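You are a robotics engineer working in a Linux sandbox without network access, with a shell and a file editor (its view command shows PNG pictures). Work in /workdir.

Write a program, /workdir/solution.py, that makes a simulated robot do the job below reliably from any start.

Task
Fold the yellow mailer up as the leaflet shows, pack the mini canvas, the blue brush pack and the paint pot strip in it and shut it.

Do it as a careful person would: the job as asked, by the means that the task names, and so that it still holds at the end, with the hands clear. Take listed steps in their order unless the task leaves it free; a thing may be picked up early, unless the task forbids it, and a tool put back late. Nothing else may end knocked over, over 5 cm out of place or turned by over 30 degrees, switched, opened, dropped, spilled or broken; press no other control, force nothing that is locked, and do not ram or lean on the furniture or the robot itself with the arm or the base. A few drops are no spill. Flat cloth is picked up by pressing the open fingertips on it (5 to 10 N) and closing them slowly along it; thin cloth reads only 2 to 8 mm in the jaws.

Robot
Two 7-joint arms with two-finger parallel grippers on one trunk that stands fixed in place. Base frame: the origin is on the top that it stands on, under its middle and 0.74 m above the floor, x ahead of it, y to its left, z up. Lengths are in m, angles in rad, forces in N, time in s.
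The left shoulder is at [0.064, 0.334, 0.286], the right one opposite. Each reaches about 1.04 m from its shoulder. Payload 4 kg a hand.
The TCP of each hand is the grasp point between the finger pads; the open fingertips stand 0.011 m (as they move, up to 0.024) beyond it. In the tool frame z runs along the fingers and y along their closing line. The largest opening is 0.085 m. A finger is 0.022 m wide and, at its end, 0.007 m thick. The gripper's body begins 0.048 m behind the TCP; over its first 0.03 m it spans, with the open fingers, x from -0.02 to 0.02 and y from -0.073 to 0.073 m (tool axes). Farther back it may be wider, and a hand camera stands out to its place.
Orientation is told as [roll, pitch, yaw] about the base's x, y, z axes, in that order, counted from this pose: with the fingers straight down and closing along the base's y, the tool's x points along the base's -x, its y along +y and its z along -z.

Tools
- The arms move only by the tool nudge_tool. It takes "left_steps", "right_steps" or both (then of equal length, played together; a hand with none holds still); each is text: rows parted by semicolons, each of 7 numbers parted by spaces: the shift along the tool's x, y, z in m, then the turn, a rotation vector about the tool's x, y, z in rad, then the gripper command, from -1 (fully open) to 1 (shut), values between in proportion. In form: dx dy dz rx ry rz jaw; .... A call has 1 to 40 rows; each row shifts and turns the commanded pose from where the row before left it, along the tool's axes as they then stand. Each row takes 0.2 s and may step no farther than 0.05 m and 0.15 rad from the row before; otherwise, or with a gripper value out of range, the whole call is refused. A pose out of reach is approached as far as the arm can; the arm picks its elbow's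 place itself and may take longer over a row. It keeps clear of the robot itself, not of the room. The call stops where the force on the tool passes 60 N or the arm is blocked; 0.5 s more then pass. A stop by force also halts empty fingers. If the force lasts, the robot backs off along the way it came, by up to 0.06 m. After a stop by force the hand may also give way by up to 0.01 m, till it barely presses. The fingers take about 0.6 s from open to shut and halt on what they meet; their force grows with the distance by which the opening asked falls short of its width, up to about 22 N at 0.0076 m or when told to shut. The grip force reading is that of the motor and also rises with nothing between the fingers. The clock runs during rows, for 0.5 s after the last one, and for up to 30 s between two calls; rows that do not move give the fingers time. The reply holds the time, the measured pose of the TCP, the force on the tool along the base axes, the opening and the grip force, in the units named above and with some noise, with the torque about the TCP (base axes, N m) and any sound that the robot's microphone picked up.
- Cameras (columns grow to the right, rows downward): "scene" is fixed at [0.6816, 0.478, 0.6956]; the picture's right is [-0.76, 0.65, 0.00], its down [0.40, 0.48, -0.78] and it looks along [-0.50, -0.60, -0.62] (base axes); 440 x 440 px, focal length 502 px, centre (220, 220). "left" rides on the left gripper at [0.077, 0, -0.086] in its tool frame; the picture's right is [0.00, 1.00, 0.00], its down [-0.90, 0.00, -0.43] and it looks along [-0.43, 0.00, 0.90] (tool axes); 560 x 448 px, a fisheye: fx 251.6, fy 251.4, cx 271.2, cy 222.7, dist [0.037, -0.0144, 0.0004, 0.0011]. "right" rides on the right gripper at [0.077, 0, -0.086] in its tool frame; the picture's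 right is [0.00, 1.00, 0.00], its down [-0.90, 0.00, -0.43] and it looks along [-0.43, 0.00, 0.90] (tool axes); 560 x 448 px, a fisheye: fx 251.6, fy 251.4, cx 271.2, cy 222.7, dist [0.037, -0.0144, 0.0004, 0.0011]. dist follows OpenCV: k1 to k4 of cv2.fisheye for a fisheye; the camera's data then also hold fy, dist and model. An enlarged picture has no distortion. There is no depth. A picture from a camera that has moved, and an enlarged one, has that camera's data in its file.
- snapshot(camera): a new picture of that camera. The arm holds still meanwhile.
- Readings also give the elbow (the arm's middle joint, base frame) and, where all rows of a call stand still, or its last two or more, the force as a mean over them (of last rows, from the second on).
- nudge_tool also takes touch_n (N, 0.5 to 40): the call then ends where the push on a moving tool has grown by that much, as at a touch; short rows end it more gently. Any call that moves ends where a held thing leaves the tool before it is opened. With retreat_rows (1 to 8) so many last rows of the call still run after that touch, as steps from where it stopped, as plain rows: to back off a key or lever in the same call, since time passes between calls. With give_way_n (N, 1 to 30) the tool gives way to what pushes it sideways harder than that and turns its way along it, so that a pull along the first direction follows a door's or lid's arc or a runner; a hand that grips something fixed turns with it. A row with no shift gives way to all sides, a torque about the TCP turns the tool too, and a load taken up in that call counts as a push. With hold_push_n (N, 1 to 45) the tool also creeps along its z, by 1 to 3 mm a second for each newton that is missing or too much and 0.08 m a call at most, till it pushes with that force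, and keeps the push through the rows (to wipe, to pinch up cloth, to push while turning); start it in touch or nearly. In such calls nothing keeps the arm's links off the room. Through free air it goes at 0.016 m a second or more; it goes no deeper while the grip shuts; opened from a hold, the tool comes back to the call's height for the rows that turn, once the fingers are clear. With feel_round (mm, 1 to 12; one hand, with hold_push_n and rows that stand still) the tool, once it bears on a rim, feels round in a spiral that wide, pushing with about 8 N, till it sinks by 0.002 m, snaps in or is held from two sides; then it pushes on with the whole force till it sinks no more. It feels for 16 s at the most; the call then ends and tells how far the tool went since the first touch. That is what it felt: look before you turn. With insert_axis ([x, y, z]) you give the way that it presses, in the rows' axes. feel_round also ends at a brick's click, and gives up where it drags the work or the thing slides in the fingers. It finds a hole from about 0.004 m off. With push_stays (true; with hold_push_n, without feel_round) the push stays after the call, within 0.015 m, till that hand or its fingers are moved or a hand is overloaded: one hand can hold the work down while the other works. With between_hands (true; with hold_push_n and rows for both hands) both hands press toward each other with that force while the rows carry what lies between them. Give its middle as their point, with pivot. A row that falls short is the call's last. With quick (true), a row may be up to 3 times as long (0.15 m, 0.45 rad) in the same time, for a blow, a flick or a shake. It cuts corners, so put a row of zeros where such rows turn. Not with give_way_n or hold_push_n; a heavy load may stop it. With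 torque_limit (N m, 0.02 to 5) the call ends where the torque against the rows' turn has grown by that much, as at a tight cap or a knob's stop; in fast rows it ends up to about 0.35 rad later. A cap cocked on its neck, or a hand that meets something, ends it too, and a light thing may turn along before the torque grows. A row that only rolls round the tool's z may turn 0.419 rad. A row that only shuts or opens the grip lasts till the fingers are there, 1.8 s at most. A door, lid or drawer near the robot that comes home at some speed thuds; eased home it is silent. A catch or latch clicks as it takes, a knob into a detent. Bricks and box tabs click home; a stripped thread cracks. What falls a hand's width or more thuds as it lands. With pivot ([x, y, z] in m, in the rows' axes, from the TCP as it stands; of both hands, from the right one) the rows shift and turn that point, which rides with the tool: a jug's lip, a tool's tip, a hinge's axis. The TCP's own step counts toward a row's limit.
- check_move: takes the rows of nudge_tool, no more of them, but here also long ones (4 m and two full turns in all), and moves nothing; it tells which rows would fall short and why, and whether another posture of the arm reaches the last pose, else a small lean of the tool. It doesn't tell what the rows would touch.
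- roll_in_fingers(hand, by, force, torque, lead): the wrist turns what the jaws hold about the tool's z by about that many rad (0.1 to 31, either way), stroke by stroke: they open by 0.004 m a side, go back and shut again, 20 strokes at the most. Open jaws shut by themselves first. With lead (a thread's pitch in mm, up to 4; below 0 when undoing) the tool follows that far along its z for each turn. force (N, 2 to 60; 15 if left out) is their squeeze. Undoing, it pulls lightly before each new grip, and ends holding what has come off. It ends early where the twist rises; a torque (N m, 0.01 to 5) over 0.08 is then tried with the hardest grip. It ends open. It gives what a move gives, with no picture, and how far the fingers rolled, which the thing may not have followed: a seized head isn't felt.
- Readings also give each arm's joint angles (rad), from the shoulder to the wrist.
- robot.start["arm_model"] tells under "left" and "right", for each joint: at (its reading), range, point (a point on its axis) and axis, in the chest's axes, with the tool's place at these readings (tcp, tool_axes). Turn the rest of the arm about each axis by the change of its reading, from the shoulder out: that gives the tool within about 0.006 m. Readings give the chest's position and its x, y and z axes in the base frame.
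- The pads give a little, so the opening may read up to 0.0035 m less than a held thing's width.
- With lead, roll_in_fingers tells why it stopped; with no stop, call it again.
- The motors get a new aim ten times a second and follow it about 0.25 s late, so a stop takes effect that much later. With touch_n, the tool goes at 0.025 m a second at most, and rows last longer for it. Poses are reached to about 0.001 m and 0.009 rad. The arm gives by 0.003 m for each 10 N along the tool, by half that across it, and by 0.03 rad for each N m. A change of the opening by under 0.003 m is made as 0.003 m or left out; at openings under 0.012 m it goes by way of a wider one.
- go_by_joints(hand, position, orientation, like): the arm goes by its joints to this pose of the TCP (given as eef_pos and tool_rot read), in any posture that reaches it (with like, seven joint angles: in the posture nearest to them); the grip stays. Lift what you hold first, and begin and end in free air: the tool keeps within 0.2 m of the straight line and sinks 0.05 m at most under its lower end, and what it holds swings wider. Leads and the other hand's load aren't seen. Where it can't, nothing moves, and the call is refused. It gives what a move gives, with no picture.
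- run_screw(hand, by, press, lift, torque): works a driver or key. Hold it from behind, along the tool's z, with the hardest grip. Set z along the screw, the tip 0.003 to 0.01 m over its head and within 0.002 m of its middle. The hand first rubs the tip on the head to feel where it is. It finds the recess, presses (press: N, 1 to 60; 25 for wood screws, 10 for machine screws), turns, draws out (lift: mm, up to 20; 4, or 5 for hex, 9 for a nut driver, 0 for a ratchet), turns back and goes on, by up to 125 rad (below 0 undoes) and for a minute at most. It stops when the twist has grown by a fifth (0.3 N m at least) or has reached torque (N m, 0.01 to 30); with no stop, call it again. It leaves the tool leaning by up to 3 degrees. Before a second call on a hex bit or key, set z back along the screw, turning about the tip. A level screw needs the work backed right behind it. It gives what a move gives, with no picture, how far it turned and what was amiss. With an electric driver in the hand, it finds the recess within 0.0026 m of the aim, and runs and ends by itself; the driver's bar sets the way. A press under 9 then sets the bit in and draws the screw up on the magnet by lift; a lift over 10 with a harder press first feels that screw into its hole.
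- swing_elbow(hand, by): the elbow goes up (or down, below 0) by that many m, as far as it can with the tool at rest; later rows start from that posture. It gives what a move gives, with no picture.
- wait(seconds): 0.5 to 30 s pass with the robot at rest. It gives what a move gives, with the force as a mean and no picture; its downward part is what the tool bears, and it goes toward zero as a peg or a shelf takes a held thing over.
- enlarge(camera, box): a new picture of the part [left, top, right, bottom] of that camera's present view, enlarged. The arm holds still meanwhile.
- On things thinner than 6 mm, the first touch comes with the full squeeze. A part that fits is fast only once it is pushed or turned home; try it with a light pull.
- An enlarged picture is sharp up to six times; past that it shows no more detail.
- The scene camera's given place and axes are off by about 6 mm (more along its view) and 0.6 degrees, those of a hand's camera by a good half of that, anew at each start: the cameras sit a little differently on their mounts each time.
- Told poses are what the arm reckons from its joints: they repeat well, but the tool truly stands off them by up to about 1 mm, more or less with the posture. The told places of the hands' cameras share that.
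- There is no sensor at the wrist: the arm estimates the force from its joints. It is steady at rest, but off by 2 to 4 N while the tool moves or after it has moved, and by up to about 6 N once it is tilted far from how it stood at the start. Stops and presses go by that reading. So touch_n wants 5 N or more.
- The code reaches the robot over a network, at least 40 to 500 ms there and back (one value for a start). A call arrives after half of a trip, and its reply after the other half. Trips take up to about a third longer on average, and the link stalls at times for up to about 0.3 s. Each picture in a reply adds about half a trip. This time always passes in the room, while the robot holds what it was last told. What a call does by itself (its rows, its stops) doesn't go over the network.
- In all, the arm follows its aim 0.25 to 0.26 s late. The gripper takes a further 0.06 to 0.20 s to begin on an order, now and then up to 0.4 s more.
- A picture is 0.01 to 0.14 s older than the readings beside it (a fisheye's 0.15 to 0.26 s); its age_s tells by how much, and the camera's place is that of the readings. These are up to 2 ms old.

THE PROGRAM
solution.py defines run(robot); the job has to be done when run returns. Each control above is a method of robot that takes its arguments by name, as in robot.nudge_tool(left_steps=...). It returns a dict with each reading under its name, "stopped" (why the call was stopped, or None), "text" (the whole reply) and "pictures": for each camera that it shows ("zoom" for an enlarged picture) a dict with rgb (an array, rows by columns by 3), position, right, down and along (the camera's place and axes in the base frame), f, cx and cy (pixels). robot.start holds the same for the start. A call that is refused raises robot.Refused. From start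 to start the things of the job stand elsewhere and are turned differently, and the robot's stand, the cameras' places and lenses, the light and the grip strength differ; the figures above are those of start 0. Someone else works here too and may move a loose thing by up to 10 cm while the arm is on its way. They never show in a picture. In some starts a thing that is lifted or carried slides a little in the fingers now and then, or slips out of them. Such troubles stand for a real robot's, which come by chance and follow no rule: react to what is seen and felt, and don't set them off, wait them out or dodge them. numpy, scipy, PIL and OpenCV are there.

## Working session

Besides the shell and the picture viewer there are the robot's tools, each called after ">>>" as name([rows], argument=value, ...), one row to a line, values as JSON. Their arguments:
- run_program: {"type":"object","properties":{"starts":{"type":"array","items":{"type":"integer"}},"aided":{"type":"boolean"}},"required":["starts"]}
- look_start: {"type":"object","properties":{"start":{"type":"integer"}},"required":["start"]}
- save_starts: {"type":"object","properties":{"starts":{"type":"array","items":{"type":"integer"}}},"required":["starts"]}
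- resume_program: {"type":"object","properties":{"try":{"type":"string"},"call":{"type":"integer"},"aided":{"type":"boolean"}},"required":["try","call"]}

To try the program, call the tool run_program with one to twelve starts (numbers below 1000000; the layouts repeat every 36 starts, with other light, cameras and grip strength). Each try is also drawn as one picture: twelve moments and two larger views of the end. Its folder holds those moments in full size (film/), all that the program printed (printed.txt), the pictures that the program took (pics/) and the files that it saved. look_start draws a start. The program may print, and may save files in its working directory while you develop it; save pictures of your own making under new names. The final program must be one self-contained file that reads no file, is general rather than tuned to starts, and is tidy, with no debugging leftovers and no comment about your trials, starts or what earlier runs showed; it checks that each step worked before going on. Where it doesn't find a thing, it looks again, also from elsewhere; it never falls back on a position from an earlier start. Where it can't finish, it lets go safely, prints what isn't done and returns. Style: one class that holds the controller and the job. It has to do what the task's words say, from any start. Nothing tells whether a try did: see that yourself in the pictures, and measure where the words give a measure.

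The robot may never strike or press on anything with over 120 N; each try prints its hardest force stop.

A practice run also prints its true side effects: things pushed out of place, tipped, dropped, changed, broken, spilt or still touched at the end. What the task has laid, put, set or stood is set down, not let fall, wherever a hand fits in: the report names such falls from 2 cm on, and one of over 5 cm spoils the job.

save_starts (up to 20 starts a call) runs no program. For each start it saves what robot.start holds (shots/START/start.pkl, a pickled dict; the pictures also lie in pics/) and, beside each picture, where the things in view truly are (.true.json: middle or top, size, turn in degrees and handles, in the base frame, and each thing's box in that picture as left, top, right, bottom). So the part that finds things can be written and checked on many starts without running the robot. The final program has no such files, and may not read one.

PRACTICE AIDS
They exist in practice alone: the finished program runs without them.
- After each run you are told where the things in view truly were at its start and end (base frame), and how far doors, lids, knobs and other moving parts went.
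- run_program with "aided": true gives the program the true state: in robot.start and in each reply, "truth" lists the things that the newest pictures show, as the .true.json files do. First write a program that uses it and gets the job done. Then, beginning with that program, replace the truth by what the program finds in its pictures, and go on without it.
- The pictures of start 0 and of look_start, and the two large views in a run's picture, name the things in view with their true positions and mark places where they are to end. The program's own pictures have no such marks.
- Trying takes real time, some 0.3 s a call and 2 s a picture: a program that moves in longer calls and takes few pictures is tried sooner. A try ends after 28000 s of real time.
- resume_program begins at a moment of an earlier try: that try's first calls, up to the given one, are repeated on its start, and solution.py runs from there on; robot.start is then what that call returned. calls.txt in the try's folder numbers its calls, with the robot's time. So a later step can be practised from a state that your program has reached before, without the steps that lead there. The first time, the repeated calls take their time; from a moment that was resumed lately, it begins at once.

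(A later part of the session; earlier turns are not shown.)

```bash
cd /workdir; sed -n 330,740p dev/job.py
```

```text
                return True
            else:
                raise RuntimeError('the %s hand was %s' % (hand, stop))
        return False

    def shift(self, hand, by, **options):
        p, axes, width = self.aim[hand]
        return self.move(hand, [(p + by, axes, width)], **options)

    def grip(self, hand, width):
        self.move(hand, [(*self.aim[hand][:2], width)])

    @staticmethod
    def polar(hand, pose):
        """The wrist's distance and bearing from the shoulder, the height, the hand's yaw from that bearing, its lean."""
        p, axes, _ = pose
        wrist = p - WRIST * axes[:, 2] - SHOULDER[hand]
        bearing = np.arctan2(wrist[1], wrist[0])
        lean = np.cross(-EZ, axes[:, 2])
        lean *= np.arccos(np.clip(-axes[2, 2], -1, 1)) / (np.linalg.norm(lean) + 1e-12)
        x = turn(-lean) @ axes[:, 0]
        return np.array([np.hypot(*wrist[:2]), bearing, p[2], wrap(np.arctan2(x[1], x[0]) - bearing), *lean[:2]])

    def swing(self, hand, start, end, bulge=0.0):
        """A way that takes the wrist round its shoulder and never turns it through its stop."""
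        a, b = self.polar(hand, start), self.polar(hand, end)
        wound = -SIDE[hand] * self.state[hand + '_joint angles'][6]
        a[3] = wound + wrap(a[3] - wound)
        n = int(max(abs(bulge) / 0.015, *np.abs(b - a) / [0.04, 0.08, 0.04, 0.12, 0.12, 0.12])) + 1
        way = []
        for share in np.linspace(0, 1, n + 1)[1:]:
            radius, bearing, height, yaw, *lean = a + share * (b - a)
            radius = np.clip(radius + bulge * np.sin(share * np.pi), min(radius, 0.28), max(radius, 0.66))
            axes = turn([*lean, 0]) @ tool_axes(-EZ, tilted(EX, EY, (yaw + bearing) / DEG))
            p = SHOULDER[hand] + radius * tilted(EX, EY, bearing / DEG) + WRIST * axes[:, 2]
            way.append((np.array([p[0], p[1], height]), axes, end[2]))
        return way

    def rise(self, hand, height):
        if self.pose(hand)[0][2] < height - 0.003:
            self.move(hand, [raised(self.aim[hand], height)])
        self.resync(hand)

    def descent(self, hand, pose, over):
        """The way across at the height `over` and down to the pose, slowly at the end."""
        way = self.swing(hand, raised(self.aim[hand], over), raised(pose, over))
        if pose[0][2] < over:
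            way += [raised(pose, min(pose[0][2] + gap, over)) for gap in (0.03, 0.02, 0.01, 0)]
        return way

    def travel(self, hand, pose, over):
        self.rise(hand, over)
        self.move(hand, self.descent(hand, pose, over))

    def reaches(self, hand, way):
        way = [self.aim[hand]] + way[::-(len(way) // 20 + 1)][::-1]
        return 'every row is in reach' in self.call('check_move', **{hand + '_steps': self.rows(way)})['text']

    def raise_elbow(self, hand):
        """Brings the elbow back over the line from the shoulder to the wrist where it has drifted off."""
        bearing = self.polar(hand, self.aim[hand])[1]
        if abs((self.state[hand + '_elbow'] - SHOULDER[hand]) @ tilted(EY, -EX, bearing / DEG)) > 0.06:
            self.call('swing_elbow', hand=hand, by=0.3)

    def unwind(self, hand):
        """Gives the arm its plain posture again; for an upright hand in free air."""
        self.raise_elbow(hand)
        if abs(self.state[hand + '_joint angles'][2]) > 0.4:
            _, bearing, _, yaw, *_ = self.polar(hand, self.aim[hand])
            with contextlib.suppress(self.robot.Refused):
                self.call('go_by_joints', hand=hand, position=self.state[hand + '_eef_pos'],
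                          orientation=self.state[hand + '_tool_rot'],
                          like=[-SIDE[hand] * bearing, 0.2, 0, 1.55, 0, 1.4, -SIDE[hand] * yaw])
            self.resync(hand)

    def hover(self, hand, x, y, height=HIGH, yaw=0):
        """Brings the open hand upright over this point, its camera on the side given by yaw."""
        pose = np.array([x, y, height]), tool_axes(-EZ, tilted(EX, EY, yaw)), OPEN
        if np.linalg.norm(self.aim[hand][0] - pose[0]) + np.linalg.norm(self.aim[hand][1] - pose[1]) > 0.03:
            self.travel(hand, pose, height)
            self.unwind(hand)

    def park(self, hand):
        self.hover(hand, 0.35, SIDE[hand] * 0.52)

    def withdraw(self, hand):
        """Takes the hand up and aside, to where its camera still sees the mailer."""
        self.hover(hand, 0.38, self.place[1] + SIDE[hand] * 0.3)

    def press(self, hand, force):
        """Presses straight down and keeps pressing till the hand is moved again."""
        self.call('nudge_tool', **{hand + '_steps': self.rows([self.aim[hand]] * 9)},
                  hold_push_n=force, push_stays=True, insert_axis=list(-self.aim[hand][1][2]))
        p, axes, width = self.aim[hand]
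        self.aim[hand] = np.r_[p[:2], self.pose(hand)[0][2] - force * GIVE], axes, width

    def at(self, tips, along, camera, width=0.0):
        """The pose with the middle of the fingertips at this point; all in the mailer's frame."""
        axes = turn(EZ * self.place[2]) @ tool_axes(along, np.asarray(camera, float))
        return placed(self.place, tips) - tip_reach(width) * axes[:, 2], axes, width

    def approach(self, hand, pose, over=0.20):
        """Goes above a pose on the mailer, looks again and comes down to it."""
        before = self.place
        self.travel(hand, raised(pose, over), over)
        self.raise_elbow(hand)
        self.locate()
        self.travel(hand, moved(pose, before, self.place), over)

    # ---- seeing the mailer ----

    def snapshot(self, camera):
        if camera != 'scene':
            return classify(dict(self.call('snapshot', camera=camera)['pictures'][camera], camera=camera))
        whole = self.robot.start['pictures']['scene']
        pixels = project(whole, spots(self.place, self.angles, [1.8]), self.mounts[camera])
        corners = np.clip([pixels.min(0) - 10, pixels.max(0) + 10], 0, whole['rgb'].shape[1::-1])
        reply = self.call('enlarge', camera=camera, box=[int(value) for value in corners.flat])
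        return classify(dict(reply['pictures']['zoom'], camera=camera))

    def shown(self, pictures, layer, points):
        return np.array([sample(picture[layer], project(picture, points, self.mounts[picture['camera']]))
                         for picture in pictures])

    def search(self, pictures, half, yaws):
        """Puts the model where it covers the most card and the least table."""
        for step in (0.03, 0.01):
            own, centres = spots(np.zeros(3), self.angles, [0.8]), grid(self.place, half, step).reshape(-1, 2)
            scores = []
            for yaw in self.place[2] + yaws:
                points = placed([0, 0, yaw], own) + lifted(centres, 0)[:, None]
                scores.append((self.shown(pictures, 'card', points) - self.shown(pictures, 'table', points)).sum((0, 2)))
            k, centre = np.unravel_index(np.argmax(scores), np.shape(scores))
            self.place = np.r_[centres[centre], wrap(self.place[2] + yaws[k])]
            half, yaws = 0.035, np.arange(-9, 10, 3) * DEG

    def fit(self, pictures, cameras=()):
        """Moves the model, and these cameras, till its silhouette lies on the edges in the pictures."""
        scale = np.r_[0.03, 0.03, 0.15, list(self.slack.values()), np.tile([0.004] * 3 + [0.007] * 3, len(cameras))]

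        def model(change):
            shift, folds, mounts = np.split(change * scale, [3, 3 + len(self.slack)])
            return (self.place + shift,
                    {**self.angles, **{name: self.angles[name] + by for name, by in zip(self.slack, folds)}},
                    {**self.mounts, **{name: self.mounts[name] + by for name, by in zip(cameras, mounts.reshape(-1, 6))}})

        def polygons(change):
            place, angles, mounts = model(change)
            return [outlines(picture, place, angles, mounts[picture['camera']]) for picture in pictures]

        def residuals(change):
            miss = np.concatenate([np.sum((np.vstack(shape)[found] - edge) * normals, 1)
                                   for shape, (found, normals, edge) in zip(polygons(change), edges)])
            return np.r_[miss / np.sqrt(1 + (4 * miss / reach) ** 2) / 2, change]

        change = np.zeros(len(scale))
        for reach in (16, 8, 4):
            edges = [card_edges(picture, shape, reach) for picture, shape in zip(pictures, polygons(change))]
            change = least_squares(residuals, change, max_nfev=6, x_scale='jac').x
        self.place, self.angles, self.mounts = model(change)
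        return sum(len(found) for found, _, _ in edges)

    def mismatch(self, pictures, angles):
        """How many pixels show card outside the model's silhouette or table inside it."""
        total = 0
        for picture in pictures:
            inside = filled(picture['tone'].shape, outlines(picture, self.place, angles, self.mounts[picture['camera']]))
            total += np.where(inside, picture['table'], picture['card']).sum()
        return total

    def locate(self):
        pictures = [self.snapshot(camera) for camera in self.mounts]
        points = spots(self.place, self.angles, [0.8])[None]
        if self.shown(pictures, 'table', points).sum() > 0.15 * self.shown(pictures, 'card', points).sum():
            self.search(pictures, 0.13, np.arange(-36, 37, 12) * DEG)
        if self.fit(pictures) < 25:
            raise RuntimeError('the mailer is not in sight')
        return pictures

    def expect(self, angles, slack=5):
        self.angles = {**self.angles, **angles}
        self.slack.update(dict.fromkeys(angles, slack))

    def measure(self, name, expected):
        """The angle at which this panel is seen; the expected one where the pictures allow it."""
        self.expect({name: expected})
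        pictures = self.locate()
        trials = np.r_[self.angles[name], np.arange(0, 121, 10)]
        costs = np.array([self.mismatch(pictures, {**self.angles, name: angle}) for angle in trials])
        if costs[0] > costs.min() + min(300, 0.08 * np.ptp(costs)):
            self.expect({name: trials[costs.argmin()]})
            self.fit(pictures)
        return self.angles[name]

    # ---- seeing the table and the items ----

    def find(self, name, picture, centre, half, base=0.0):
        """The likeness and the place of an item that lies at this height, within `half` of the centre."""
        cells = grid(centre, np.add(half, 0.085), CELL)
        view = self.shown([picture], 'colour', lifted(cells, base + ITEMS[name][2]))[0]
        likeness, place = match(name, view, cells, np.arange(0, 360, 10) * DEG, base)
        if likeness < 0.4:
            return 0, place
        cells = grid(place, ITEMS[name][0] / 2 + 0.022, 0.0015)
        view = self.shown([picture], 'colour', lifted(cells, base + ITEMS[name][2]))[0]
        return match(name, view, cells, place[2] + np.arange(-9, 10, 1.5) * DEG, base)

    def views(self, stations):
        pictures = []
        for side, hand in HAND.items():
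            for x, y, yaw in stations:
                self.hover(hand, x, side * y, yaw=side * yaw)
                pictures.append(self.snapshot(hand))
            self.park(hand)
        return pictures

    def find_items(self, names, pictures, bases=(0,)):
        for name in names:
            likeness, place = max((self.find(name, picture, (0.22, picture['position'][1]), 0.33, base)
                                   for picture in pictures for base in bases), key=first)
            if likeness > 0.7:
                self.items[name] = place

    def pixels(self, points):
        return ((points[:, :2] - self.cells[0, 0]) / CELL)[:, ::-1]

    def footprint(self, polygons, margin=0.0):
        mask = filled(self.free.shape, [self.pixels(polygon) for polygon in polygons])
        return cv2.distanceTransform(1 - mask, cv2.DIST_L2, 5) * CELL <= margin

    @staticmethod
    def corners(name, place, margin=(0, 0)):
        half = np.array(ITEMS[name][:2]) / 2 + margin
        return placed(place, lifted(half * [[1, 1], [-1, 1], [-1, -1], [1, -1]], 0))

    def map_table(self, pictures):
        """Notes where the table is bare, where tall things stand on it and where it ends."""
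        points = lifted(self.cells, 0)
        table, card, pale = (self.shown(pictures, layer, points).max(0) > 0.5 for layer in ('table', 'card', 'pale'))
        covered = self.footprint(rims(self.place, self.angles) + [self.corners(*item) for item in self.items.items()], 0.025)
        self.free = cv2.morphologyEx(np.uint8(table | covered), cv2.MORPH_CLOSE, np.ones((3, 3))) > 0
        middle = abs(self.cells[0, :, 1]) < 0.4
        ahead = (self.cells[:, 0, 0] > 0.3) & (table[:, middle].mean(1) < 0.2)
        self.edge = self.cells[np.argmax(ahead) if ahead.any() else -1, 0, 0] - CELL / 2
        self.free &= self.cells[..., 0] < self.edge
        self.tall = cv2.morphologyEx(np.uint8((card | pale) & ~self.free & ~table & ~covered), cv2.MORPH_OPEN, np.ones((9, 9))) > 0

    def survey(self):
        for hand in SIDE:
            self.rise(hand, HIGH)
        for hand in SIDE:
            self.park(hand)
        pictures = self.views([(0.35, 0.52, 0), (0.36, 0.17, 0), (0.30, -0.04, -90), (0.27, -0.04, -160)])
        self.search(pictures[1::2], (0.2, 0.45), np.arange(0, 360, 12) * DEG)
        if self.fit(pictures + [self.snapshot('scene')], list(self.mounts)) < 300:
            raise RuntimeError('the flat mailer was not found')
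        self.find_items(ITEMS, pictures[:2] + pictures[4:6])
        self.map_table(pictures)
        return pictures

    # ---- folding ----

    def hold_floor(self, hand, x, y, camera, width=OPEN, force=20):
        self.approach(hand, self.at([x, y, 0.008], -EZ, camera, width))
        self.press(hand, force)

    def crease(self, hand, name, action, least, expected=90):
        """Works a crease till it is seen to have taken."""
        for _ in range(3):
            try:
                action()
            except RuntimeError as trouble:
                print(trouble)
            self.rise(hand, 0.20)
            if self.measure(name, expected) >= least:
                return
        raise RuntimeError('the fold %s does not stay' % (name,))

    def flap_pose(self, hinge, out, length, angle, lean, sway=0, overlap=None, preload=None):
        """The shut fingers against a flap that has risen by this angle from the table."""
        if overlap is None:
            overlap = np.interp(angle, [25, 70], [0.003, 0.012])
        if preload is None:
            preload = np.interp(angle, [10, 60], [0.004, 0])
        flap, along, face = tilted(out, EZ, angle), tilted(-EZ, -out, lean), tilted(-out, EZ, lean)
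        edge = hinge + flap * length + HALF * tilted(-EZ, out, angle)
        tips = edge + overlap * (along if angle + lean < 90 else -flap) + (preload - FINGER) * face
        return self.at(tips + EZ * 0.007 * abs(np.sin(sway * DEG)), tilted(along, EY, sway), -face)

    def lift_edge(self, hand, hinge, out, length, start, sway=0):
        """Feels for the edge of a flap, pushes a fingertip against it and raises it by friction."""
        self.approach(hand, self.flap_pose(hinge, out, length, start, 0, sway, -0.008, -0.008))
        self.move(hand, [self.flap_pose(hinge, out, length, start, 0, sway, preload=-0.008),
                         self.flap_pose(hinge, out, length, start, 0, sway)], step=0.004)
        nominal = self.flap_pose(hinge, out, length, start, 0, sway, preload=0)
        hinge = hinge + out * np.clip((self.pose(hand)[0] - nominal[0]) @ turn(EZ * self.place[2]) @ out, -0.004, 0.002)
        self.move(hand, [self.flap_pose(hinge, out, length, a, 0, sway) for a in (start, 10, 20, 30, 40) if a >= start], step=0.007)

    def overbend(self, hand, arc, seconds):
        self.move(hand, arc)
        self.call('wait', seconds=seconds)
        self.move(hand, arc[-2::-1][:7])

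    def fold_front_wall(self):
        hinge, length, start = np.array([-0.022, -0.064, HALF]), 0.0745, self.angles['front']
        self.lift_edge('right', hinge, -EY, length, start)
        self.overbend('right', [self.flap_pose(hinge, -EY, length, a, np.interp(a, [50, 90, 140], [0, 12, 35]))
                                for a in (*range(50, 141, 10), 153) if a > start], 8)
        self.expect({('front ear', side): -12 for side in HAND})

    def fold_front_ear(self, side):
        """Takes the ear between the jaws from above and turns it about its crease."""
        hand, start = HAND[side], self.angles['front ear', side]

        def on_ear(angle, width):
            lean = 90 - self.angles['front']
            up, ear = tilted(EZ, -EY, lean), tilted(side * EX, tilted(EY, EZ, lean), angle)
            return self.at([side * 0.0998, -0.064, HALF] + 0.046 * up + 0.044 * ear, -up, -ear, width)

        self.approach(hand, on_ear(start, 0.03))
        self.move(hand, [on_ear(start, 0.0045)] * 3)
        self.overbend(hand, [on_ear(a, 0.0045) for a in (*range(10, 151, 10), 158) if a > start], 5)
        self.move(hand, [on_ear(90, 0.025)] * 2)

    def fold_back_ear(self, side, hand, sway):
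        hinge, length, start = np.array([side * 0.0998, 0.095, HALF]), 0.0591, self.angles['back ear', side]
        self.lift_edge(hand, hinge, side * EX, length, start, sway)
        self.overbend(hand, [self.flap_pose(hinge, side * EX, length, a, np.interp(a, [50, 110], [0, 30]), sway)
                             for a in range(50, 161, 10) if a > start], 1)
        self.move(hand, [self.flap_pose(hinge, side * EX, length, 75, 10, sway)])

    def bend_side(self, side):
        """Lifts the side's free edge, gets under it and bends the outer wall up."""
        hand, out = HAND[side], side * EX
        self.lift_edge(hand, np.array([side * 0.182, 0, HALF]), out, 0.076, 0)
        base = np.array([side * 0.1034, 0, HALF])
        arc = [self.flap_pose(base, out, 0.072, a, 45, overlap=0.012, preload=0) for a in (45, 55, 65, 75, 85, 91)]
        self.move(hand, [self.at([side * 0.228, 0, 0.045], tilted(-EZ, -out, 25), out),
                         self.at([side * 0.20, 0, 0.042], tilted(-EZ, -out, 40), out)] + arc, step=0.02)
        self.call('wait', seconds=2)
        self.move(hand, arc[-2::-1] + [self.at([side * 0.22, 0, 0.06], tilted(-EZ, -out, 30), out)])
        self.expect({('top', side): 10, ('inner', side): 10}, 10)

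    def raise_back_wall(self):
        """Pulls the wall up by the corner of its ear, which turns in the pinch, and keeps hold of it."""
        def on_ear(angle, width=0.0):
            along = tilted(-EZ, EY, angle / 6)
            corner = [0.0998, 0.064, HALF] + turn(EX * angle * DEG) @ [0, 0.052, 0.052]
            return self.at(corner + 0.006 * along, along, -EY, width)

        self.approach('left', on_ear(0, 0.04))
        self.move('left', [on_ear(0)] * 4)
        self.expect({'lid': 0, 'tuck': 0, ('wing', 1): 0, ('wing', -1): 0}, 2)
        for start, end in ((0, 72), (72, 93), (85, 95)):
            self.move('left', [on_ear(a) for a in np.linspace(start, end, (end - start) // 2)[1:]])
            if self.measure('back', min(end, 89)) > 82:
                return
        raise RuntimeError('the back wall did not come up')

    def roll_side(self, side):
        """One fingertip takes the inner wall over the ears and down, while the other comes to back the outer wall."""
        hand, out = HAND[side], side * EX

        def jaws(x, z, lean, width):
            tips = x * out + z * EZ + width / 2 * tilted(out, -EZ, lean)
            return self.at(tips / 1000, tilted(-EZ, -out, lean), -EY, width / 1000)

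        self.approach(hand, jaws(240, 88, 45, 83), 0.24)
        self.move(hand, [jaws(*knot) for knot in ROLL], step=0.012)
        for width in (0, 0.016):
            self.grip(hand, width)

    def lock_side(self, side):
        """Rolls a side up, then squeezes it while the palm presses its tabs into their slots; the hand stays there."""
        hand, before = HAND[side], self.clicks
        for _ in range(2):
            self.roll_side(side)
            self.move(hand, [self.at([side * 0.1, 0, 0.01], -EZ, -EY, 0.016)], step=0.008)
            for force in (18, 25, 30, 30):
                self.press(hand, force)
                if self.clicks >= before + 2:
                    self.expect({('outer', side): 90, ('top', side): 92, ('inner', side): 88,
                                 ('front ear', side): 90, ('back ear', side): 90}, 0.5)
                    return self.press(hand, 28)
                p, axes, _ = self.aim[hand]
                self.move(hand, [(p, axes, 0)] * 4 + [(p, axes, 0.016)] * 5, hold_push_n=force)
            self.grip(hand, 0.07)
        raise RuntimeError('the tabs of a side wall did not click home')

    def slide(self, hand, tips, camera, goal, via=()):
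        """Slides the mailer to the goal by a pinch on a panel that stands upright."""
        for _ in range(4):
            if np.linalg.norm((self.place - goal) * [1, 1, 0.15]) < 0.012:
                return
            self.approach(hand, self.at(tips, -EZ, camera, 0.04))
            self.move(hand, [self.at(tips, -EZ, camera)] * 4)
            if self.pose(hand)[2] > 0.0015:
                start, pose = self.place, self.aim[hand]
                places = np.vstack([*via, np.linspace(via[-1] if len(via) else start, goal, 6)[1:]])
                self.move(hand, [moved(pose, start, place) for place in places], step=0.02)
                self.place, via = np.array(goal), ()
            self.move(hand, [(*self.aim[hand][:2], 0.04)] * 2)
            self.rise(hand, 0.20)
            self.locate()
        raise RuntimeError('the mailer could not be slid to its place')

    def fold_tray(self, site):
        self.withdraw('right')
        self.hold_floor('left', 0.0, 0.042, turn(EZ * np.clip(np.pi / 2 - self.place[2], -0.25, 0.25)) @ EY)
        self.crease('right', 'front', self.fold_front_wall, 78, 86)
        self.withdraw('right')
```

```bash
cd /workdir; sed -n 740,1141p dev/job.py
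```

```text
        self.withdraw('right')
        self.withdraw('left')
        self.slide('right', [0, -0.0645, 0.035], -EX, site)
        for side in (-1, 1):
            hand = HAND[side]
            self.withdraw(hand)
            self.hold_floor(HAND[-side], -side * 0.035, 0.038, -EY)
            self.crease(hand, ('front ear', side), lambda: self.fold_front_ear(side), 75)
            if self.angles['back ear', side] < 75:
                self.crease(hand, ('back ear', side), lambda: self.fold_back_ear(side, hand, 18), 75)
            self.crease(hand, ('outer', side), lambda: self.bend_side(side), 25, 43)
        self.withdraw('left')
        self.hold_floor('right', -0.025, -0.008, -EY, 0.055, 28)
        self.raise_back_wall()
        self.rise('right', 0.24)
        self.shift('left', turn(EZ * self.place[2]) @ [0, 0.015, -0.002], step=0.004)
        self.place = np.r_[placed(self.place, [0, 0.01, 0])[:2], self.place[2]]
        self.lock_side(-1)
        self.grip('left', 0.03)
        self.rise('left', 0.24)
        self.lock_side(1)
        self.expect({'front': 89.2, 'back': 89.2}, 0.5)
        for hand in SIDE:
            self.withdraw(hand)

    # ---- shutting ----

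    @staticmethod
    def on_tuck(lid, tuck, x, depth):
        """A point of the tuck flap and the flap's direction, at these angles of the two creases."""
        flap = tilted(EZ, -EY, lid + tuck)
        return LID_CREASE + x * EX + 0.1247 * tilted(EZ, -EY, lid) + depth * flap, flap

    def tuck_pinch(self, side, lid, tuck, width=0.0):
        tips, flap = self.on_tuck(lid, tuck, side * 0.025, 0.035)
        return self.at(tips, -flap, side * EX, width)

    def hold_tuck(self, side):
        self.approach(HAND[side], self.tuck_pinch(side, -1, 0, 0.06), HIGH)
        self.move(HAND[side], [self.tuck_pinch(side, -1, 0)] * 4)
        if self.pose(HAND[side])[2] < 0.0015:
            raise RuntimeError('the lid is not in the jaws')

    def fold_wing(self, side):
        """One finger sweeps the wing round, then the jaws squeeze it against the lid."""
        hand, out = HAND[side], side * EX

        def jaws(x, y, width):
            along = tilted(-out, -EZ, np.interp(x, [0.055, 0.095, 0.135], [25, 35, 50]))
            return self.at(x * out + (0.0665 + y + width / 2) * EY + 0.145 * EZ, along, EZ, width)

        self.approach(hand, jaws(0.135, 0.022, 0.02), 0.215)
        angles = np.arange(0, 136, 15)
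        behind = np.interp(angles, [0, 90, 135], [0.008, 0.003, -0.008]) - 0.043 * np.sin(angles * DEG)
        widths = np.interp(angles, [0, 60], [0.02, 0.07])
        self.move(hand, [jaws(*values) for values in zip(0.094 + 0.043 * np.cos(angles * DEG), behind, widths)], step=0.012)
        self.move(hand, [jaws(0.055, 0.0015 - w + gap, w)
                         for w, gap in ((0.06, 0.023), (0.045, 0.014), (0.028, 0.005), (0.018, 0), (0.011, 0))])
        self.call('wait', seconds=3)
        self.move(hand, [jaws(0.055, -0.025, 0.04), jaws(0.055, -0.05, 0.07), jaws(0.055, -0.074, OPEN), jaws(0.135, -0.074, OPEN)],
                  step=0.02)

    def hold_rim(self):
        """Sets both fingertips on the outer edge of a side wall, clear of the lid's way."""
        self.approach('left', self.at([0.1085, -0.01, 0.083], tilted(-EZ, -EX, 30), EX, 0.06))
        self.press('left', 16)

    def crease_tuck(self):
        path = [self.tuck_pinch(-1, *angles) for angles in np.linspace((-1, 0), (-58, 112), 11)]
        self.move('right', path[1:])
        self.call('wait', seconds=2)
        self.move('right', path[9:4:-1])
        self.grip('right', 0.04)
        self.shift('right', -0.06 * self.aim['right'][1][:, 2])
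        self.expect({'lid': -29, 'tuck': 57}, 8)

    def on_corner(self, lid, tuck, gap=0.0):
        """The jaws astride the lid's front edge: one fingertip on the tuck flap, the other on the lid."""
        width, lean = 0.055, 15
        depth = min(0.045, (width * np.cos((lid - lean) * DEG) - 0.002) / np.sin(tuck * DEG))
        point, flap = self.on_tuck(lid, tuck, -0.01, depth)
        tips = point + (HALF + gap) * np.cross(flap, EX) + width / 2 * tilted(EY, EZ, lean)
        return self.at(tips, tilted(-EZ, EY, lean), -EX, width)

    def on_lid(self, lid, reach, lean):
        """The open jaws with the rear fingertip on the lid, this far from its crease."""
        point = LID_CREASE - 0.01 * EX + reach * tilted(EZ, -EY, lid) + HALF * tilted(EY, EZ, lid)
        return self.at(point - OPEN / 2 * tilted(EY, EZ, lean), tilted(-EZ, EY, lean), -EX, OPEN)

    def tuck_in(self):
        self.approach('right', self.on_corner(-29, 57, gap=0.02), 0.30)
        knots = np.array([(-29, 57), (0, 65), (28, 78), (38, 95), (44, 109), (54, 112), (64, 111)])
        self.move('right', [self.on_corner(*angles) for a, b in zip(knots, knots[1:])
                            for angles in np.linspace(a, b, 6)[1:]], step=0.008)
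        self.move('right', [self.on_lid(*values) for values in np.linspace((67, 0.07, 10), (70, 0.08, 0), 5)])
        self.move('right', [self.on_lid(lid, 0.09, 0) for lid in range(73, 90, 4)], step=0.008)
        self.press('right', 6)
        self.call('wait', seconds=10)
        self.expect({'tuck': 90}, 2)

    def shut(self):
        for side in (-1, 1):
            self.withdraw(HAND[side])
            self.hold_tuck(-side)
            self.crease(HAND[side], ('wing', side), lambda: self.fold_wing(side), 85, 97)
            if side < 0:
                self.grip('left', 0.06)
        self.hold_rim()
        self.crease_tuck()
        self.crease('right', 'lid', self.tuck_in, 86)
        for hand in SIDE:
            self.withdraw(hand)
        self.call('wait', seconds=3)
        if self.measure('lid', 90) < 86:
            raise RuntimeError('the lid has come open again')

    # ---- handling the items ----

    def obstacles(self, name):
        """Points of all that a hand must keep off, but for this item."""
        columns = np.vstack([self.cells[::2, ::2][self.tall[::2, ::2]],
                             *(pillar + 0.046 * tilted(EX, EY, a)[:2] for pillar in PILLARS for a in range(0, 360, 20))])
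        card = spots(self.place, self.angles, [0.3, 0.65, 1])
        others = [placed(place, lifted(grid((0, 0), np.array(ITEMS[other][:2]) / 2, 0.0065), 0.01).reshape(-1, 3))
                  for other, place in self.items.items() if other != name]
        return cKDTree(np.vstack([*(lifted(columns, z) for z in np.arange(0, 0.28, 0.03)), card[card[:, 2] > 0.01], *others]))

    @staticmethod
    def intrusion(pose, obstacles, load=0.0):
        """How far the hand, and a load of this length, would reach into the obstacles."""
        p, axes, width = pose
        tips = [(x, y * (width / 2 + 0.004), 0.008, 0.008) for x in (-0.006, 0.006) for y in (-1, 1)]
        balls = np.vstack([HULL, *tips, *[(x * load / 2, 0, 0.008, 0.02) for x in (-1, 1) if load]])
        gaps, _ = obstacles.query(p + (balls[:, :3] * [1, 1, -1] + EZ * tip_reach(width)) @ axes.T)
        return np.maximum(0, balls[:, 3] + 0.008 - gaps).sum()

    def awkwardness(self, hand, pose, obstacles):
        """Grows as the pose comes near the arm's limits or near other things."""
        stretch = np.linalg.norm(pose[0] - WRIST * pose[1][:, 2] - SHOULDER[hand])
        _, bearing, _, yaw, *_ = self.polar(hand, pose)
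        return (100 * max(0, 0.275 - stretch, stretch - 0.68) + 200 * self.intrusion(pose, obstacles)
                + 0.1 * abs(yaw) + 5 * max(0, abs(yaw) - 2.4) + max(0, abs(bearing) - 1.4))

    def carry_way(self, name, hand, pose, obstacles):
        """A low way round the obstacles to above the pose, over the table if it can; else a way over them."""
        ends = raised(self.aim[hand], LOW), raised(pose, LOW)
        allowed = max(self.intrusion(end, obstacles, ITEMS[name][0]) for end in ends) + 0.001
        ways = [[ends[0]] + self.swing(hand, *ends, bulge) for bulge in (0, -0.06, 0.06, -0.12, 0.12, 0.2)]
        for way in sorted(ways, key=lambda way: max(self.edge - 0.04, *(step[0][0] for step in way))):
            if all(self.intrusion(step, obstacles, ITEMS[name][0]) < allowed for step in way):
                return way
        top = [raised(end, HIGH + 0.03) for end in ends]
        return [top[0], *self.swing(hand, *top), ends[1]]

    def choose(self, plans):
        """The first of these (hand, way, ...) that its arm can follow."""
        for hand, way, *rest in itertools.islice(plans, 30):
            if self.reaches(hand, way):
                return (hand, way, *rest)
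        raise RuntimeError('no hand reaches there')

    def level(self, place):
        """The height at which an item lies there: in the box on those packed before it, else on the table."""
        x, y, _ = np.r_[place[:2] - self.place[:2], 0] @ turn(EZ * self.place[2])
        return self.stack if abs(x) < 0.1 and abs(y) < 0.065 else 0.0

    @staticmethod
    def grasp(name, place, way, lean, skew, base=0.0):
        """A grip across the item, the camera toward one of its ends; on the strip it takes two pots."""
        width = ITEMS[name][1]
        axes = turn(EZ * (place[2] + way + skew * DEG)) @ tool_axes(tilted(-EZ, EX, lean), EX)
        tips = placed(place, [0.0145 * (name == 'paint pot strip'), 0, base + 0.003 + FINGER * abs(np.sin(lean * DEG))])
        return tips - tip_reach(width) * axes[:, 2], axes, min(width + (0.016 if base else 0.03) + abs(skew) * 0.0005, OPEN)

    def plan_grasp(self, name):
        obstacles, candidates, base = self.obstacles(name), [], self.level(self.items[name])
        leans, skews = ((0,), (0,)) if base else ((0, -15, 15, 25, 35, 45), (0, -20, 20))
        for hand, way, lean, skew in itertools.product(SIDE, (0, np.pi), leans, skews):
            pose = self.grasp(name, self.items[name], way, lean, skew, base)
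            cost = self.awkwardness(hand, pose, obstacles) + (lean != 0) + abs(lean) / 30 + abs(skew) / 15
            candidates.append((cost, hand, pose, (way, lean, skew)))
        return self.choose((hand, self.descent(hand, pose, HIGH), style)
                           for _, hand, pose, style in sorted(candidates, key=first))

    def look_in_box(self, name, hand):
        likeness, place = self.find(name, self.snapshot(hand), self.place, 0.05, self.stack)
        if likeness > 0.68 and self.level(place):
            self.items[name] = place

    def search_item(self, name):
        """Looks for an item that is not where it was: in the box, then over the table from several places."""
        self.items.pop(name, None)
        if self.stack:
            self.park('left')
            self.hover('right', *placed(self.place, [0, -0.04, 0])[:2])
            self.locate()
            self.look_in_box(name, 'right')
        for stations in ([(0.35, 0.52, 0), (0.36, 0.17, 0)], [(0.30, 0.68, 60), (0.45, 0.3, -40), (0.25, 0.1, -60)]):
            if name not in self.items:
                for hand in SIDE:
                    self.park(hand)
                self.find_items([name], self.views(stations), (0, 0.003))
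        if name not in self.items:
            raise RuntimeError('the %s was not found' % name)

    def pick(self, name):
        """Takes an item up; returns the hand, its hold on the item at the origin, and whether it leans."""
        for _ in range(6):
            if name not in self.items:
                self.search_item(name)
            for hand in SIDE:
                self.park(hand)
            hand, way, style = self.plan_grasp(name)
            before = self.items.pop(name)
            base = self.level(before)
            self.travel(hand, raised(way[-1], 0.15 if base else 0.12), HIGH)
            picture = self.snapshot(hand)
            likeness, place = max((self.find(name, picture, before, 0.12, base + card) for card in (0, 0.003)), key=first)
            if likeness < 0.65:
                continue
            self.items[name] = place
            if np.linalg.norm([*(place - before)[:2], 0.1 * wrap(place[2] - before[2])]) > 0.025:
                continue
            pose = self.grasp(name, place, *style, base)
            self.move(hand, [raised(pose, 0.12), raised(pose, pose[0][2] + 0.022)])
            if not self.move(hand, [pose], step=0.005, touch_n=10):
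                self.grip(hand, 0)
                self.shift(hand, EZ * 0.02, step=0.01)
                if self.holds(hand, name):
                    del self.items[name]
                    hold = moved((pose[0] - EZ * base, pose[1], 0), place + [0, 0, style[2] * DEG], np.zeros(3))
                    return hand, hold, style[1] != 0
                self.grip(hand, pose[2])
        raise RuntimeError('the %s could not be picked up' % name)

    def holds(self, hand, name):
        return abs(self.pose(hand)[2] - ITEMS[name][1]) < 0.006

    def set_down(self, hand, name, pose, gap):
        self.move(hand, [raised(pose, pose[0][2] + 0.03), raised(pose, pose[0][2] + 0.012)], step=0.03)
        self.shift(hand, -EZ * 0.018, step=0.004, touch_n=6)
        held = self.holds(hand, name)
        self.grip(hand, ITEMS[name][1] + gap)
        self.rise(hand, 0.15)
        return held

    def plan_spot(self, name, hand, hold):
        """A bare spot outside the working zone from which the item can be taken by an upright hand."""
        obstacles, candidates = self.obstacles(name), []
        others = self.footprint([self.corners(*item) for item in self.items.items()], 0.03)
        room = cv2.distanceTransform(np.uint8(self.free & ~self.zone & ~others), cv2.DIST_L2, 5) * CELL
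        spine = [[x * (ITEMS[name][0] - ITEMS[name][1]) / 2, 0, 0] for x in (-1, 0, 1)]
        for centre in self.cells[::4, ::4][room[::4, ::4] > ITEMS[name][1] / 2 + 0.015]:
            for yaw in np.arange(0, 360, 45) * DEG:
                place = np.r_[centre, yaw]
                spare = sample(room, self.pixels(placed(place, spine))[None]).min() - ITEMS[name][1] / 2
                if spare > 0.015 and centre[0] > 0.12:
                    distance = np.linalg.norm(centre - self.aim[hand][0][:2])
                    candidates.append((2 * distance + 3 * (distance < 0.06) + 30 * max(0, 0.04 - spare), place))
        rated, plans = [], []
        for cost, place in sorted(candidates, key=first)[:1500]:
            later = min(self.awkwardness(taker, self.grasp(name, place, way, 0, 0), obstacles)
                        for taker in SIDE for way in (0, np.pi))
            rated.append((cost + later + self.awkwardness(hand, moved(hold, np.zeros(3), place), obstacles), place))
        for cost, place in sorted(rated, key=first)[:60]:
            pose = moved(hold, np.zeros(3), place)
            way = self.carry_way(name, hand, pose, obstacles)
            plans.append((cost + 6 * way[0][0][2], hand, way + [pose], place))
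        return self.choose(plan[1:] for plan in sorted(plans, key=first))

    def put_aside(self, name, hand, hold):
        _, way, place = self.plan_spot(name, hand, hold)
        self.move(hand, way[:-1])
        if self.set_down(hand, name, way[-1], 0.025):
            self.items[name] = place

    def clear(self, route):
        """Moves the items out of the way that the flat mailer will take and off the place where it is folded."""
        sweep = [rim for a, b in zip(route, route[1:]) for place in np.linspace(a, b, 8) for rim in rims(place, self.angles)]
        hands = placed(route[-1], [[x, y, 0] for x, y in ((0.31, 0.04), (-0.31, 0.04), (-0.31, -0.04), (0.31, -0.04))])
        self.zone = self.footprint(sweep + [hands], 0.02)
        for name in list(ITEMS) * 3:
            if name not in self.items:
                self.search_item(name)
            if (self.footprint([self.corners(name, self.items[name])]) & self.zone).any():
                self.put_aside(name, *self.pick(name)[:2])

    def put_in(self, name, hand, hold):
        """Carries the item round the lid, sets it down in the middle of the box and looks where it lies."""
        def in_box():
            yaw = self.place[2] + np.arctan2(camera[1], camera[0]) - np.arctan2(hold[1][1, 0], hold[1][0, 0])
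            return moved((hold[0] + EZ * self.stack, *hold[1:]), np.zeros(3), np.r_[placed(self.place, [0, -0.002, 0])[:2], yaw])

        self.locate()
        frame, inside = turn(EZ * self.place[2]), self.level(self.aim[hand][0])
        end = np.sign(self.aim[hand][1][:, 0] @ frame[:, 0]) if inside else -SIDE[hand]
        camera = -EY if name == 'mini canvas' else end * EX
        if not inside:
            x, y, _ = (self.aim[hand][0] - in_box()[0]) @ frame
            via = [np.copysign(0.27, x), -0.01, 0] if y > -0.1 else [np.clip(x, -0.2, 0.2), -0.17, 0]
            via = (np.r_[placed(self.place, via)[:2], LOW], *in_box()[1:])
            self.move(hand, self.carry_way(name, hand, via, self.obstacles(name)))
            self.locate()
            self.move(hand, [raised(via, 0.115), raised(in_box(), 0.115)])
        if self.holds(hand, name):
            self.set_down(hand, name, in_box(), 0.008)
            self.look_in_box(name, hand)

    def packed(self, name):
        """Whether the item was seen to lie square in the middle of the box, where the lid's flaps pass it."""
        if name not in self.items:
            return False
        x, y, yaw = (self.items[name] - self.place) @ turn(EZ * self.place[2])
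        skew = wrap(2 * yaw + np.pi * (name == 'mini canvas')) / 2
        return abs(x) < 0.007 and abs(y + 0.002) < 0.008 and abs(skew) < 10 * DEG

    def pack(self):
        self.slide('right', [-0.1, -0.005, 0.045], -EY, [min(0.30, self.edge - 0.07), -0.24, np.pi / 2])
        self.zone = self.footprint(rims(self.place, self.angles), 0.12)
        self.stack = 2 * HALF
        for name, size in ITEMS.items():
            for _ in range(8):
                hand, hold, leaning = self.pick(name)
                (self.put_aside if leaning else self.put_in)(name, hand, hold)
                if self.packed(name):
                    break
            else:
                raise RuntimeError('the %s could not be packed' % name)
            del self.items[name]
            self.stack += size[2]

    # ---- bringing the flat mailer to the working place ----

    def drag(self, goal):
        """Presses on the flat card and drags it, stroke by stroke; it follows by a good half of each."""
        for _ in range(10):
            way = goal[:2] - self.place[:2]
            if np.linalg.norm(way) < 0.012:
                return
            stroke = np.r_[way * min(1.7, 0.12 / np.linalg.norm(way)), 0]
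            points = placed(self.place, [[0, y, 0.008] for y in np.arange(-0.08, 0.2, 0.02)]) - 0.2 * stroke
            tips = points[np.argmin(abs(points[:, 0] + stroke[0] / 2 - 0.25))]
            hand = 'left' if tips[1] + stroke[1] / 2 < 0 else 'right'
            self.park(HAND[-SIDE[hand]])
            self.approach(hand, (tips + EZ * tip_reach(0), tool_axes(-EZ, EX), 0.0))
            self.press(hand, 10)
            self.shift(hand, stroke, step=0.015, hold_push_n=10)
            self.place = self.place + 0.55 * stroke
            self.rise(hand, 0.20)
            self.locate()
        raise RuntimeError('the flat mailer could not be dragged to its place')

    def plan_route(self):
        """The places that the flat mailer goes through, the last being where it is folded, its lid toward the robot."""
        site = np.array([min(0.38, self.edge - 0.02), -0.14, np.pi / 2])
        if abs(wrap(self.place[2] - site[2])) < 40 * DEG:
            return [self.place, np.r_[site[:2], self.place[2]], site]
        yaws = np.linspace(site[2] - (site[2] - self.place[2]) % (2 * np.pi), site[2], 13)
        return [self.place] + [np.r_[placed([0.30, -0.06, yaw], [0, -0.097, 0])[:2], yaw] for yaw in yaws] + [site]

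    def turn_round(self, route):
        """Folds a back ear up and turns the flat mailer by it."""
        self.withdraw('right')
        self.hold_floor('left', -0.035, 0.038, EY)
        self.crease('right', ('back ear', 1), lambda: self.fold_back_ear(1, 'right', -18), 75)
        self.park('left')
        self.slide('right', [0.0998, 0.10, 0.03], EY, route[-1], route[2:-1])

    # ---- the job ----

    def fold(self):
        self.survey()
        route = self.plan_route()
        self.clear(route)
        self.drag(route[1])
        if len(route) > 3:
            self.turn_round(route)
        self.fold_tray(route[-1])

    def let_go(self):
        """Sets down what a hand still carries, opens both hands and takes them up."""
        for hand in SIDE:
            with contextlib.suppress(RuntimeError, self.robot.Refused):
                self.resync(hand)
                if self.aim[hand][2] == 0 and self.pose(hand)[2] > 0.02:
                    self.shift(hand, -EZ * self.aim[hand][0][2], step=0.01, touch_n=6)
                self.grip(hand, min(self.pose(hand)[2] + 0.02, OPEN))
                self.rise(hand, HIGH)

    def work(self):
        steps = {'folding the mailer': self.fold, 'packing the three things': self.pack, 'shutting it': self.shut}
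        for k, step in enumerate(steps.values()):
            try:
                step()
            except (RuntimeError, self.robot.Refused) as trouble:
                self.let_go()
                print('Not done: %s (%s).' % (', '.join(list(steps)[k:]), trouble))
                return


def run(robot):
    Packer(robot).work()
```

```bash
cd /workdir; cat dev/harness.py; cat dev/state.py; cat dev/s.sh dev/f.sh; cat dev/map.py; ls runs | tail -30; ls dev/states
```

```text
import sys, pickle, os, re, time, traceback
sys.path.insert(0,'/workdir/dev')
import numpy as np
from job import *
import job
np.set_printoptions(precision=4,suppress=True,linewidth=200)
NAME={'front':'front wall','back':'back wall','lid':'lid','tuck':'tuck flap'}
for sd,w in ((1,'right'),(-1,'left')):
    NAME.update({('front ear',sd):w+' front ear',('back ear',sd):w+' back ear',('outer',sd):w+' outer wall',('top',sd):w+' wall top',('inner',sd):w+' inner wall',('wing',sd):w+' lid wing'})
KEEP=('aim','clicks','mounts','place','angles','slack','items','free','tall','zone','edge','stack')
def short(n): return ''.join(w[0] for w in NAME[n].split())
import cv2, glob
def pack_reply(r):
    r=dict(r)
    if 'pictures' in r: r['pictures']={k:dict(p,rgb=cv2.imencode('.png',np.asarray(p['rgb'],np.uint8))[1]) for k,p in r['pictures'].items()}
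    return r
def unpack_reply(r):
    r=dict(r)
    if 'pictures' in r: r['pictures']={k:dict(p,rgb=cv2.imdecode(p['rgb'],1)) for k,p in r['pictures'].items()}
    return r
def stream(run):
    f=open(sorted(glob.glob('/workdir/runs/%s*'%run))[0]+'/replies.pkl','rb'); out=[]
    while True:
        try: out.append(pickle.load(f))
        except EOFError: return out
class Ended(BaseException): pass
class Tape:
    """Records replies; replays the first n of an earlier run."""
    def __init__(s,robot,run=None,n=0):
        s.robot=robot; s.rec=stream(run) if run else None; s.n=n; s.i=0
        s.Refused=robot.Refused if robot else KeyError
        s.start=unpack_reply(s.rec[0][1]) if run else robot.start
        s.f=open('replies.pkl','wb') if robot else None
        s.put('start',pack_reply(s.start))
    def put(s,*x):
        if s.f: pickle.dump(x,s.f); s.f.flush()
    def __getattr__(s,name):
        def f(**k):
            if s.i<s.n:
                if s.i+1>=len(s.rec): raise Ended()
                s.i+=1; nm,r=s.rec[s.i][:2]
                if nm!=name: raise Ended('replay differs at %d: %s, was %s'%(s.i,name,nm))
                s.put(*s.rec[s.i]); return unpack_reply(r)
            if not s.robot: raise Ended()
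            r=getattr(s.robot,name)(**k); s.i+=1; s.put(name,pack_reply(r),k); return r
        return f
class Dev(Packer):
    cheat=False
    def __init__(s,robot,run=None,n=0):
        robot=Tape(robot,run,n)
        s.T={}; s.seen={}; s.f=open('log.txt','w'); s.n=0; s.t0=time.time(); s.rec=[]; s.states={}
        job.print=lambda *a: s.log('PRINT',*a)
        super().__init__(robot); s.take(robot.start)
    def log(s,*a): print(*a,file=s.f,flush=True)
    def take(s,r):
        if 'truth' in r:
            s.seen={t['name'].replace('yellow mailer ',''):t for t in r['truth']}; s.T.update(s.seen)
    def where(s,k=2):
        fr=sys._getframe(2); names=[]
        while fr and fr.f_code.co_name!='run':
            if fr.f_code.co_name not in ('move','shift','call','<lambda>','<listcomp>','<genexpr>','locate','snapshot','travel','work','go','crease'): names.append(fr.f_code.co_name)
            fr=fr.f_back
        return '<'.join(names[:k])
    def call(s,name,**k):
        q0={h:s.state[h+'_joint angles'] for h in SIDE}
        r=super().call(name,**k); s.take(r); s.n+=1
        o='%d %.0f %s'%(s.n,s.state['t'],s.where()); A=turn(EZ*s.place[2])
        for h in ('left','right'):
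            if h+'_steps' in k and name=='nudge_tool':
                p,R,w=s.pose(h); a=sys._getframe(1).f_locals.get('part',[s.aim[h]])[-1]
                tip=A.T@(p+R[:,2]*tip_reach(w)-[*s.place[:2],0])
                o+=' %s tip%s e%s F%s w%.1f'%(h[0].upper(),np.round(tip*1000).astype(int),np.round(A.T@(p-a[0])*1000).astype(int),np.round(A.T@r[h+'_contact_force']).astype(int),w*1000)
        if name!='nudge_tool': o+=' '+name
        if name in ('swing_elbow','go_by_joints'): o+=' %s %s -> %s'%(k['hand'],np.round(q0[k['hand']],1),np.round(r[k['hand']+'_joint angles'],1))
        if r.get('stopped'): o+=' STOP '+r['stopped'][:110]
        ex=[l[:200] for l in r['text'].split('\n') if not l.startswith(('t:','left_','right_','left joints','right joints','chest','stop')) and l.strip()]
        if ex and name not in('snapshot','enlarge'): o+=' '+str(ex)
        An={''.join(w[0] for w in n.split()):round(t['now']) for n,t in s.seen.items() if 'now' in t}
        old=getattr(s,'A',{}); ch={n:v for n,v in An.items() if abs(v-old.get(n,0))>=2}; s.A={**old,**ch}
        if ch: o+=' '+' '.join('%s=%d'%kv for kv in ch.items())
        m=s.seen.get('yellow mailer'); mm=m and (round(m['centre'][0]*1000),round(m['centre'][1]*1000),round(m['yaw']),m['tilt'])
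        if mm and mm!=getattr(s,'mm',None): o+=' box%s'%(mm,); s.mm=mm
        for n in ITEMS:
            t=s.seen.get(n); v=t and np.array([*(np.array(t['centre'])*1000),t['yaw'],t['tilt']]).round().astype(int)
            if t and (not hasattr(s,n) or abs(v-getattr(s,n)).max()>2): o+=' %s%s'%(n.split()[1],v); setattr(s,n,v)
        s.log(re.sub(' +',' ',o).replace('[ ','['))
        return r
    def truth(s):
        m=s.T.get('yellow mailer')
        if not m: return None,{}
        pl=np.r_[m['centre'][:2],m['yaw']*DEG]
        f=s.seen.get('front wall') or s.seen.get('back wall')
        return pl,{n:s.T[t]['now'] for n,t in NAME.items() if t in s.T}
    def fit(s,pictures,cameras=()):
        before=dict(place=s.place,angles=dict(s.angles),slack=dict(s.slack),mounts=dict(s.mounts))
        k=super().fit(pictures,cameras); pl,an=s.truth()
        if pl is not None:
            e=(s.place-pl); e=np.r_[e[:2]@turn(EZ*pl[2])[:2,:2]*1000,wrap(e[2])/DEG]
            s.log('FIT',s.where(3),k,np.round(e,1),' '.join('%s %d/%d'%(short(n),round(s.angles[n]),round(an[n])) for n in an if abs(an[n]-s.angles[n])>3))
            if s.cheat: s.place=pl; s.angles={**s.angles,**{n:v for n,v in an.items() if n in s.slack}}
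        else: s.log('FIT',s.where(3),k,np.round(s.place*[1000,1000,1/DEG],1),' '.join('%s %d'%(short(n),round(s.angles[n])) for n in s.slack if s.slack[n]>1))
        return k
    def measure(s,name,expected):
        s.costs=[]; a=super().measure(name,expected); s.log('MEASURE',name,round(a),'true',s.T.get(NAME[name],{}).get('now'),[int(c-min(s.costs)) for c in s.costs]); return a
    def mismatch(s,*a):
        c=super().mismatch(*a); s.costs.append(c); return c
    def find(s,name,picture,centre,half,base=0.0):
        l,p=super().find(name,picture,centre,half,base); t=s.T.get(name)
        if l>0.5: s.log('FIND',name,'%.2f'%l,np.round(p*[1000,1000,1/DEG]),t and np.round(np.r_[(p[:2]-t['centre'][:2])*1000,(p[2]/DEG-t['yaw']+90)%180-90]))
        return l,p
    def choose(s,c):
        r=super().choose(c); s.log('CHOSE',r[0],np.round(r[1][-1][0],3),r[2:],'n',len(r[1]),'top %.2f'%max(p[0][2] for p in r[1])); return r
    def let_go(s):
        s.log('FAILED',traceback.format_exc()[-700:]); super().let_go()
    def go(s,f=None):
        try: (f or s.work)(); s.log('DONE')
        except (Exception,Ended) as e: s.log('FAILED',traceback.format_exc()[-900:])
        s.log('real',round(time.time()-s.t0))
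    def load(s,run,n):
        d=pickle.load(open('/workdir/dev/states/%s_%d.pkl'%(run,n),'rb'))
        for a in KEEP: setattr(s,a,d.get(a,getattr(s,a)))
        s.robot.start=dict(s.robot.start,pictures=d['pictures']); s.n=n; s.T=d['T']
        s.take(s.state)
    def angs(s,*names):
        s.log('   ANG',' '.join('%s=%.1f'%(short(n),s.T[NAME[n]]['now']) for n in names if NAME[n] in s.T))
import sys,os; sys.path.insert(0,'/workdir/dev')
from harness import *
run=sys.argv[1]; ns=[int(a) for a in sys.argv[2:]]
os.makedirs('/tmp/rep',exist_ok=True); os.chdir('/tmp/rep')
class D(Dev):
    def call(s,name,**k):
        if s.n in ns:
            pickle.dump(dict({a:getattr(s,a) for a in KEEP},T=s.T,pictures=s.robot.start['pictures']),open('/workdir/dev/states/%s_%d.pkl'%(run,s.n),'wb'))
        return super().call(name,**k)
s=D(None,run,max(ns)); s.cheat='truth' in s.robot.start and not os.environ.get('NOCHEAT'); s.go()
os.system('tail -4 log.txt')
#!/bin/bash
# s.sh run-prefix : summary (only notable lines)
for d in /workdir/runs/$1*; do echo "== $d"; python3 - $d/log.txt ${2:-40} <<'P'
import sys,re
out=[];last=''
for l in open(sys.argv[1]):
    l=l.rstrip()
    m=re.match(r'(\d+) (\d+) ',l)
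    if m: last=m.group(1)
    if l.startswith('FIT'):
        v=re.search(r'\[(.*?)\]',l); e=[abs(float(x)) for x in v.group(1).split()]
        big=[x for x in re.findall(r'(\w+) (-?\d+)/(-?\d+)',l) if abs(int(x[1])-int(x[2]))>9]
        if (max(e[:2])>2.8 or e[2]>1.2 or big) and max(e)<80: out.append(last+' '+l)
    elif l.startswith('MEAS'):
        m=re.search(r' (-?\d+) true (\S+)',l)
        if m.group(2)!='None' and (abs(float(m.group(1))-float(m.group(2)))>6 or float(m.group(1))<25): out.append(last+' '+l)
    elif l.startswith('FIND'):
        m=re.search(r'(0\.\d\d) \[.*?\] \[(.*?)\]',l)
        if m and float(m.group(1))>0.64 and (float(m.group(1))<0.72 or max(abs(float(x)) for x in m.group(2).split())>4): out.append(last+' '+l)
    elif re.match(r'CHOSE|PRINT|DONE|real|\w*Error|harness\.|robot\.|\w*Refused',l): out.append(last+' '+re.sub(r'3\.14\d+|array|np.float64','',l))
    elif 'STOP' in l and 'set_down' not in l and not ('rise' in l and 'left the tool' in l) or 'out of reach' in l or 'thud' in l: out.append(l)
print('\n'.join(x[:170] for x in out[-int(sys.argv[2]):]))
P
done
f(){ grep -v -e "snapshot$" -e "enlarge$" /workdir/runs/$1/log.txt | awk -v a=$2 -v b=$3 '/^[0-9]/{n=$1} n>=a && n<=b' | cut -c1-${4:-170}; }
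import sys,pickle; sys.path.insert(0,'/workdir/dev')
from harness import *
def draw(d,extra=()):
    p=Packer.__new__(Packer); p.cells=grid((0.27,0),(0.45,0.95),CELL)
    for a in KEEP: setattr(p,a,d[a])
    im=np.zeros((*p.free.shape,3),np.uint8); im[p.free]=(130,100,80); im[p.zone]+=np.uint8((0,40,40)); im[p.tall]=(255,255,255)
    im[p.footprint(rims(p.place,p.angles))]=(0,200,230)
    for it in p.items.items(): im[p.footprint([p.corners(*it)])]=(0,0,255)
    for c in PILLARS: cv2.circle(im,tuple(int(v) for v in p.pixels(c[None])[0]),9,(0,255,0),1)
    for pts in extra: cv2.polylines(im,[np.int32(p.pixels(np.array(pts)))],False,(255,0,255))
    return im[::-1,::-1]
if __name__=='__main__':
    ims=[draw(pickle.load(open('/workdir/dev/states/%s.pkl'%a,'rb'))) for a in sys.argv[1:]]
    cv2.imwrite('/tmp/m.png',cv2.resize(np.vstack(ims),None,fx=2,fy=2,interpolation=cv2.INTER_NEAREST))
026_start19
027_start19
028_start19
029_start19
030_start19
031_start19
032_start19
033_start19
034_start19
035_start14
036_start7
037_start14
037_start7
038_start7
039_start7
040_start7
041_start1
041_start12
041_start14
041_start7
042_start12
043_start12
044_start37
044_start40
044_start43
044_start44
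044_start49
044_start60
044_start66
044_start69
037_start14_47.pkl
037_start7_233.pkl
037_start7_266.pkl
037_start7_274.pkl
041_start12_206.pkl
041_start12_228.pkl
041_start12_230.pkl
041_start12_357.pkl
041_start14_446.pkl
041_start14_467.pkl
041_start7_218.pkl
041_start7_239.pkl
041_start7_241.pkl
```

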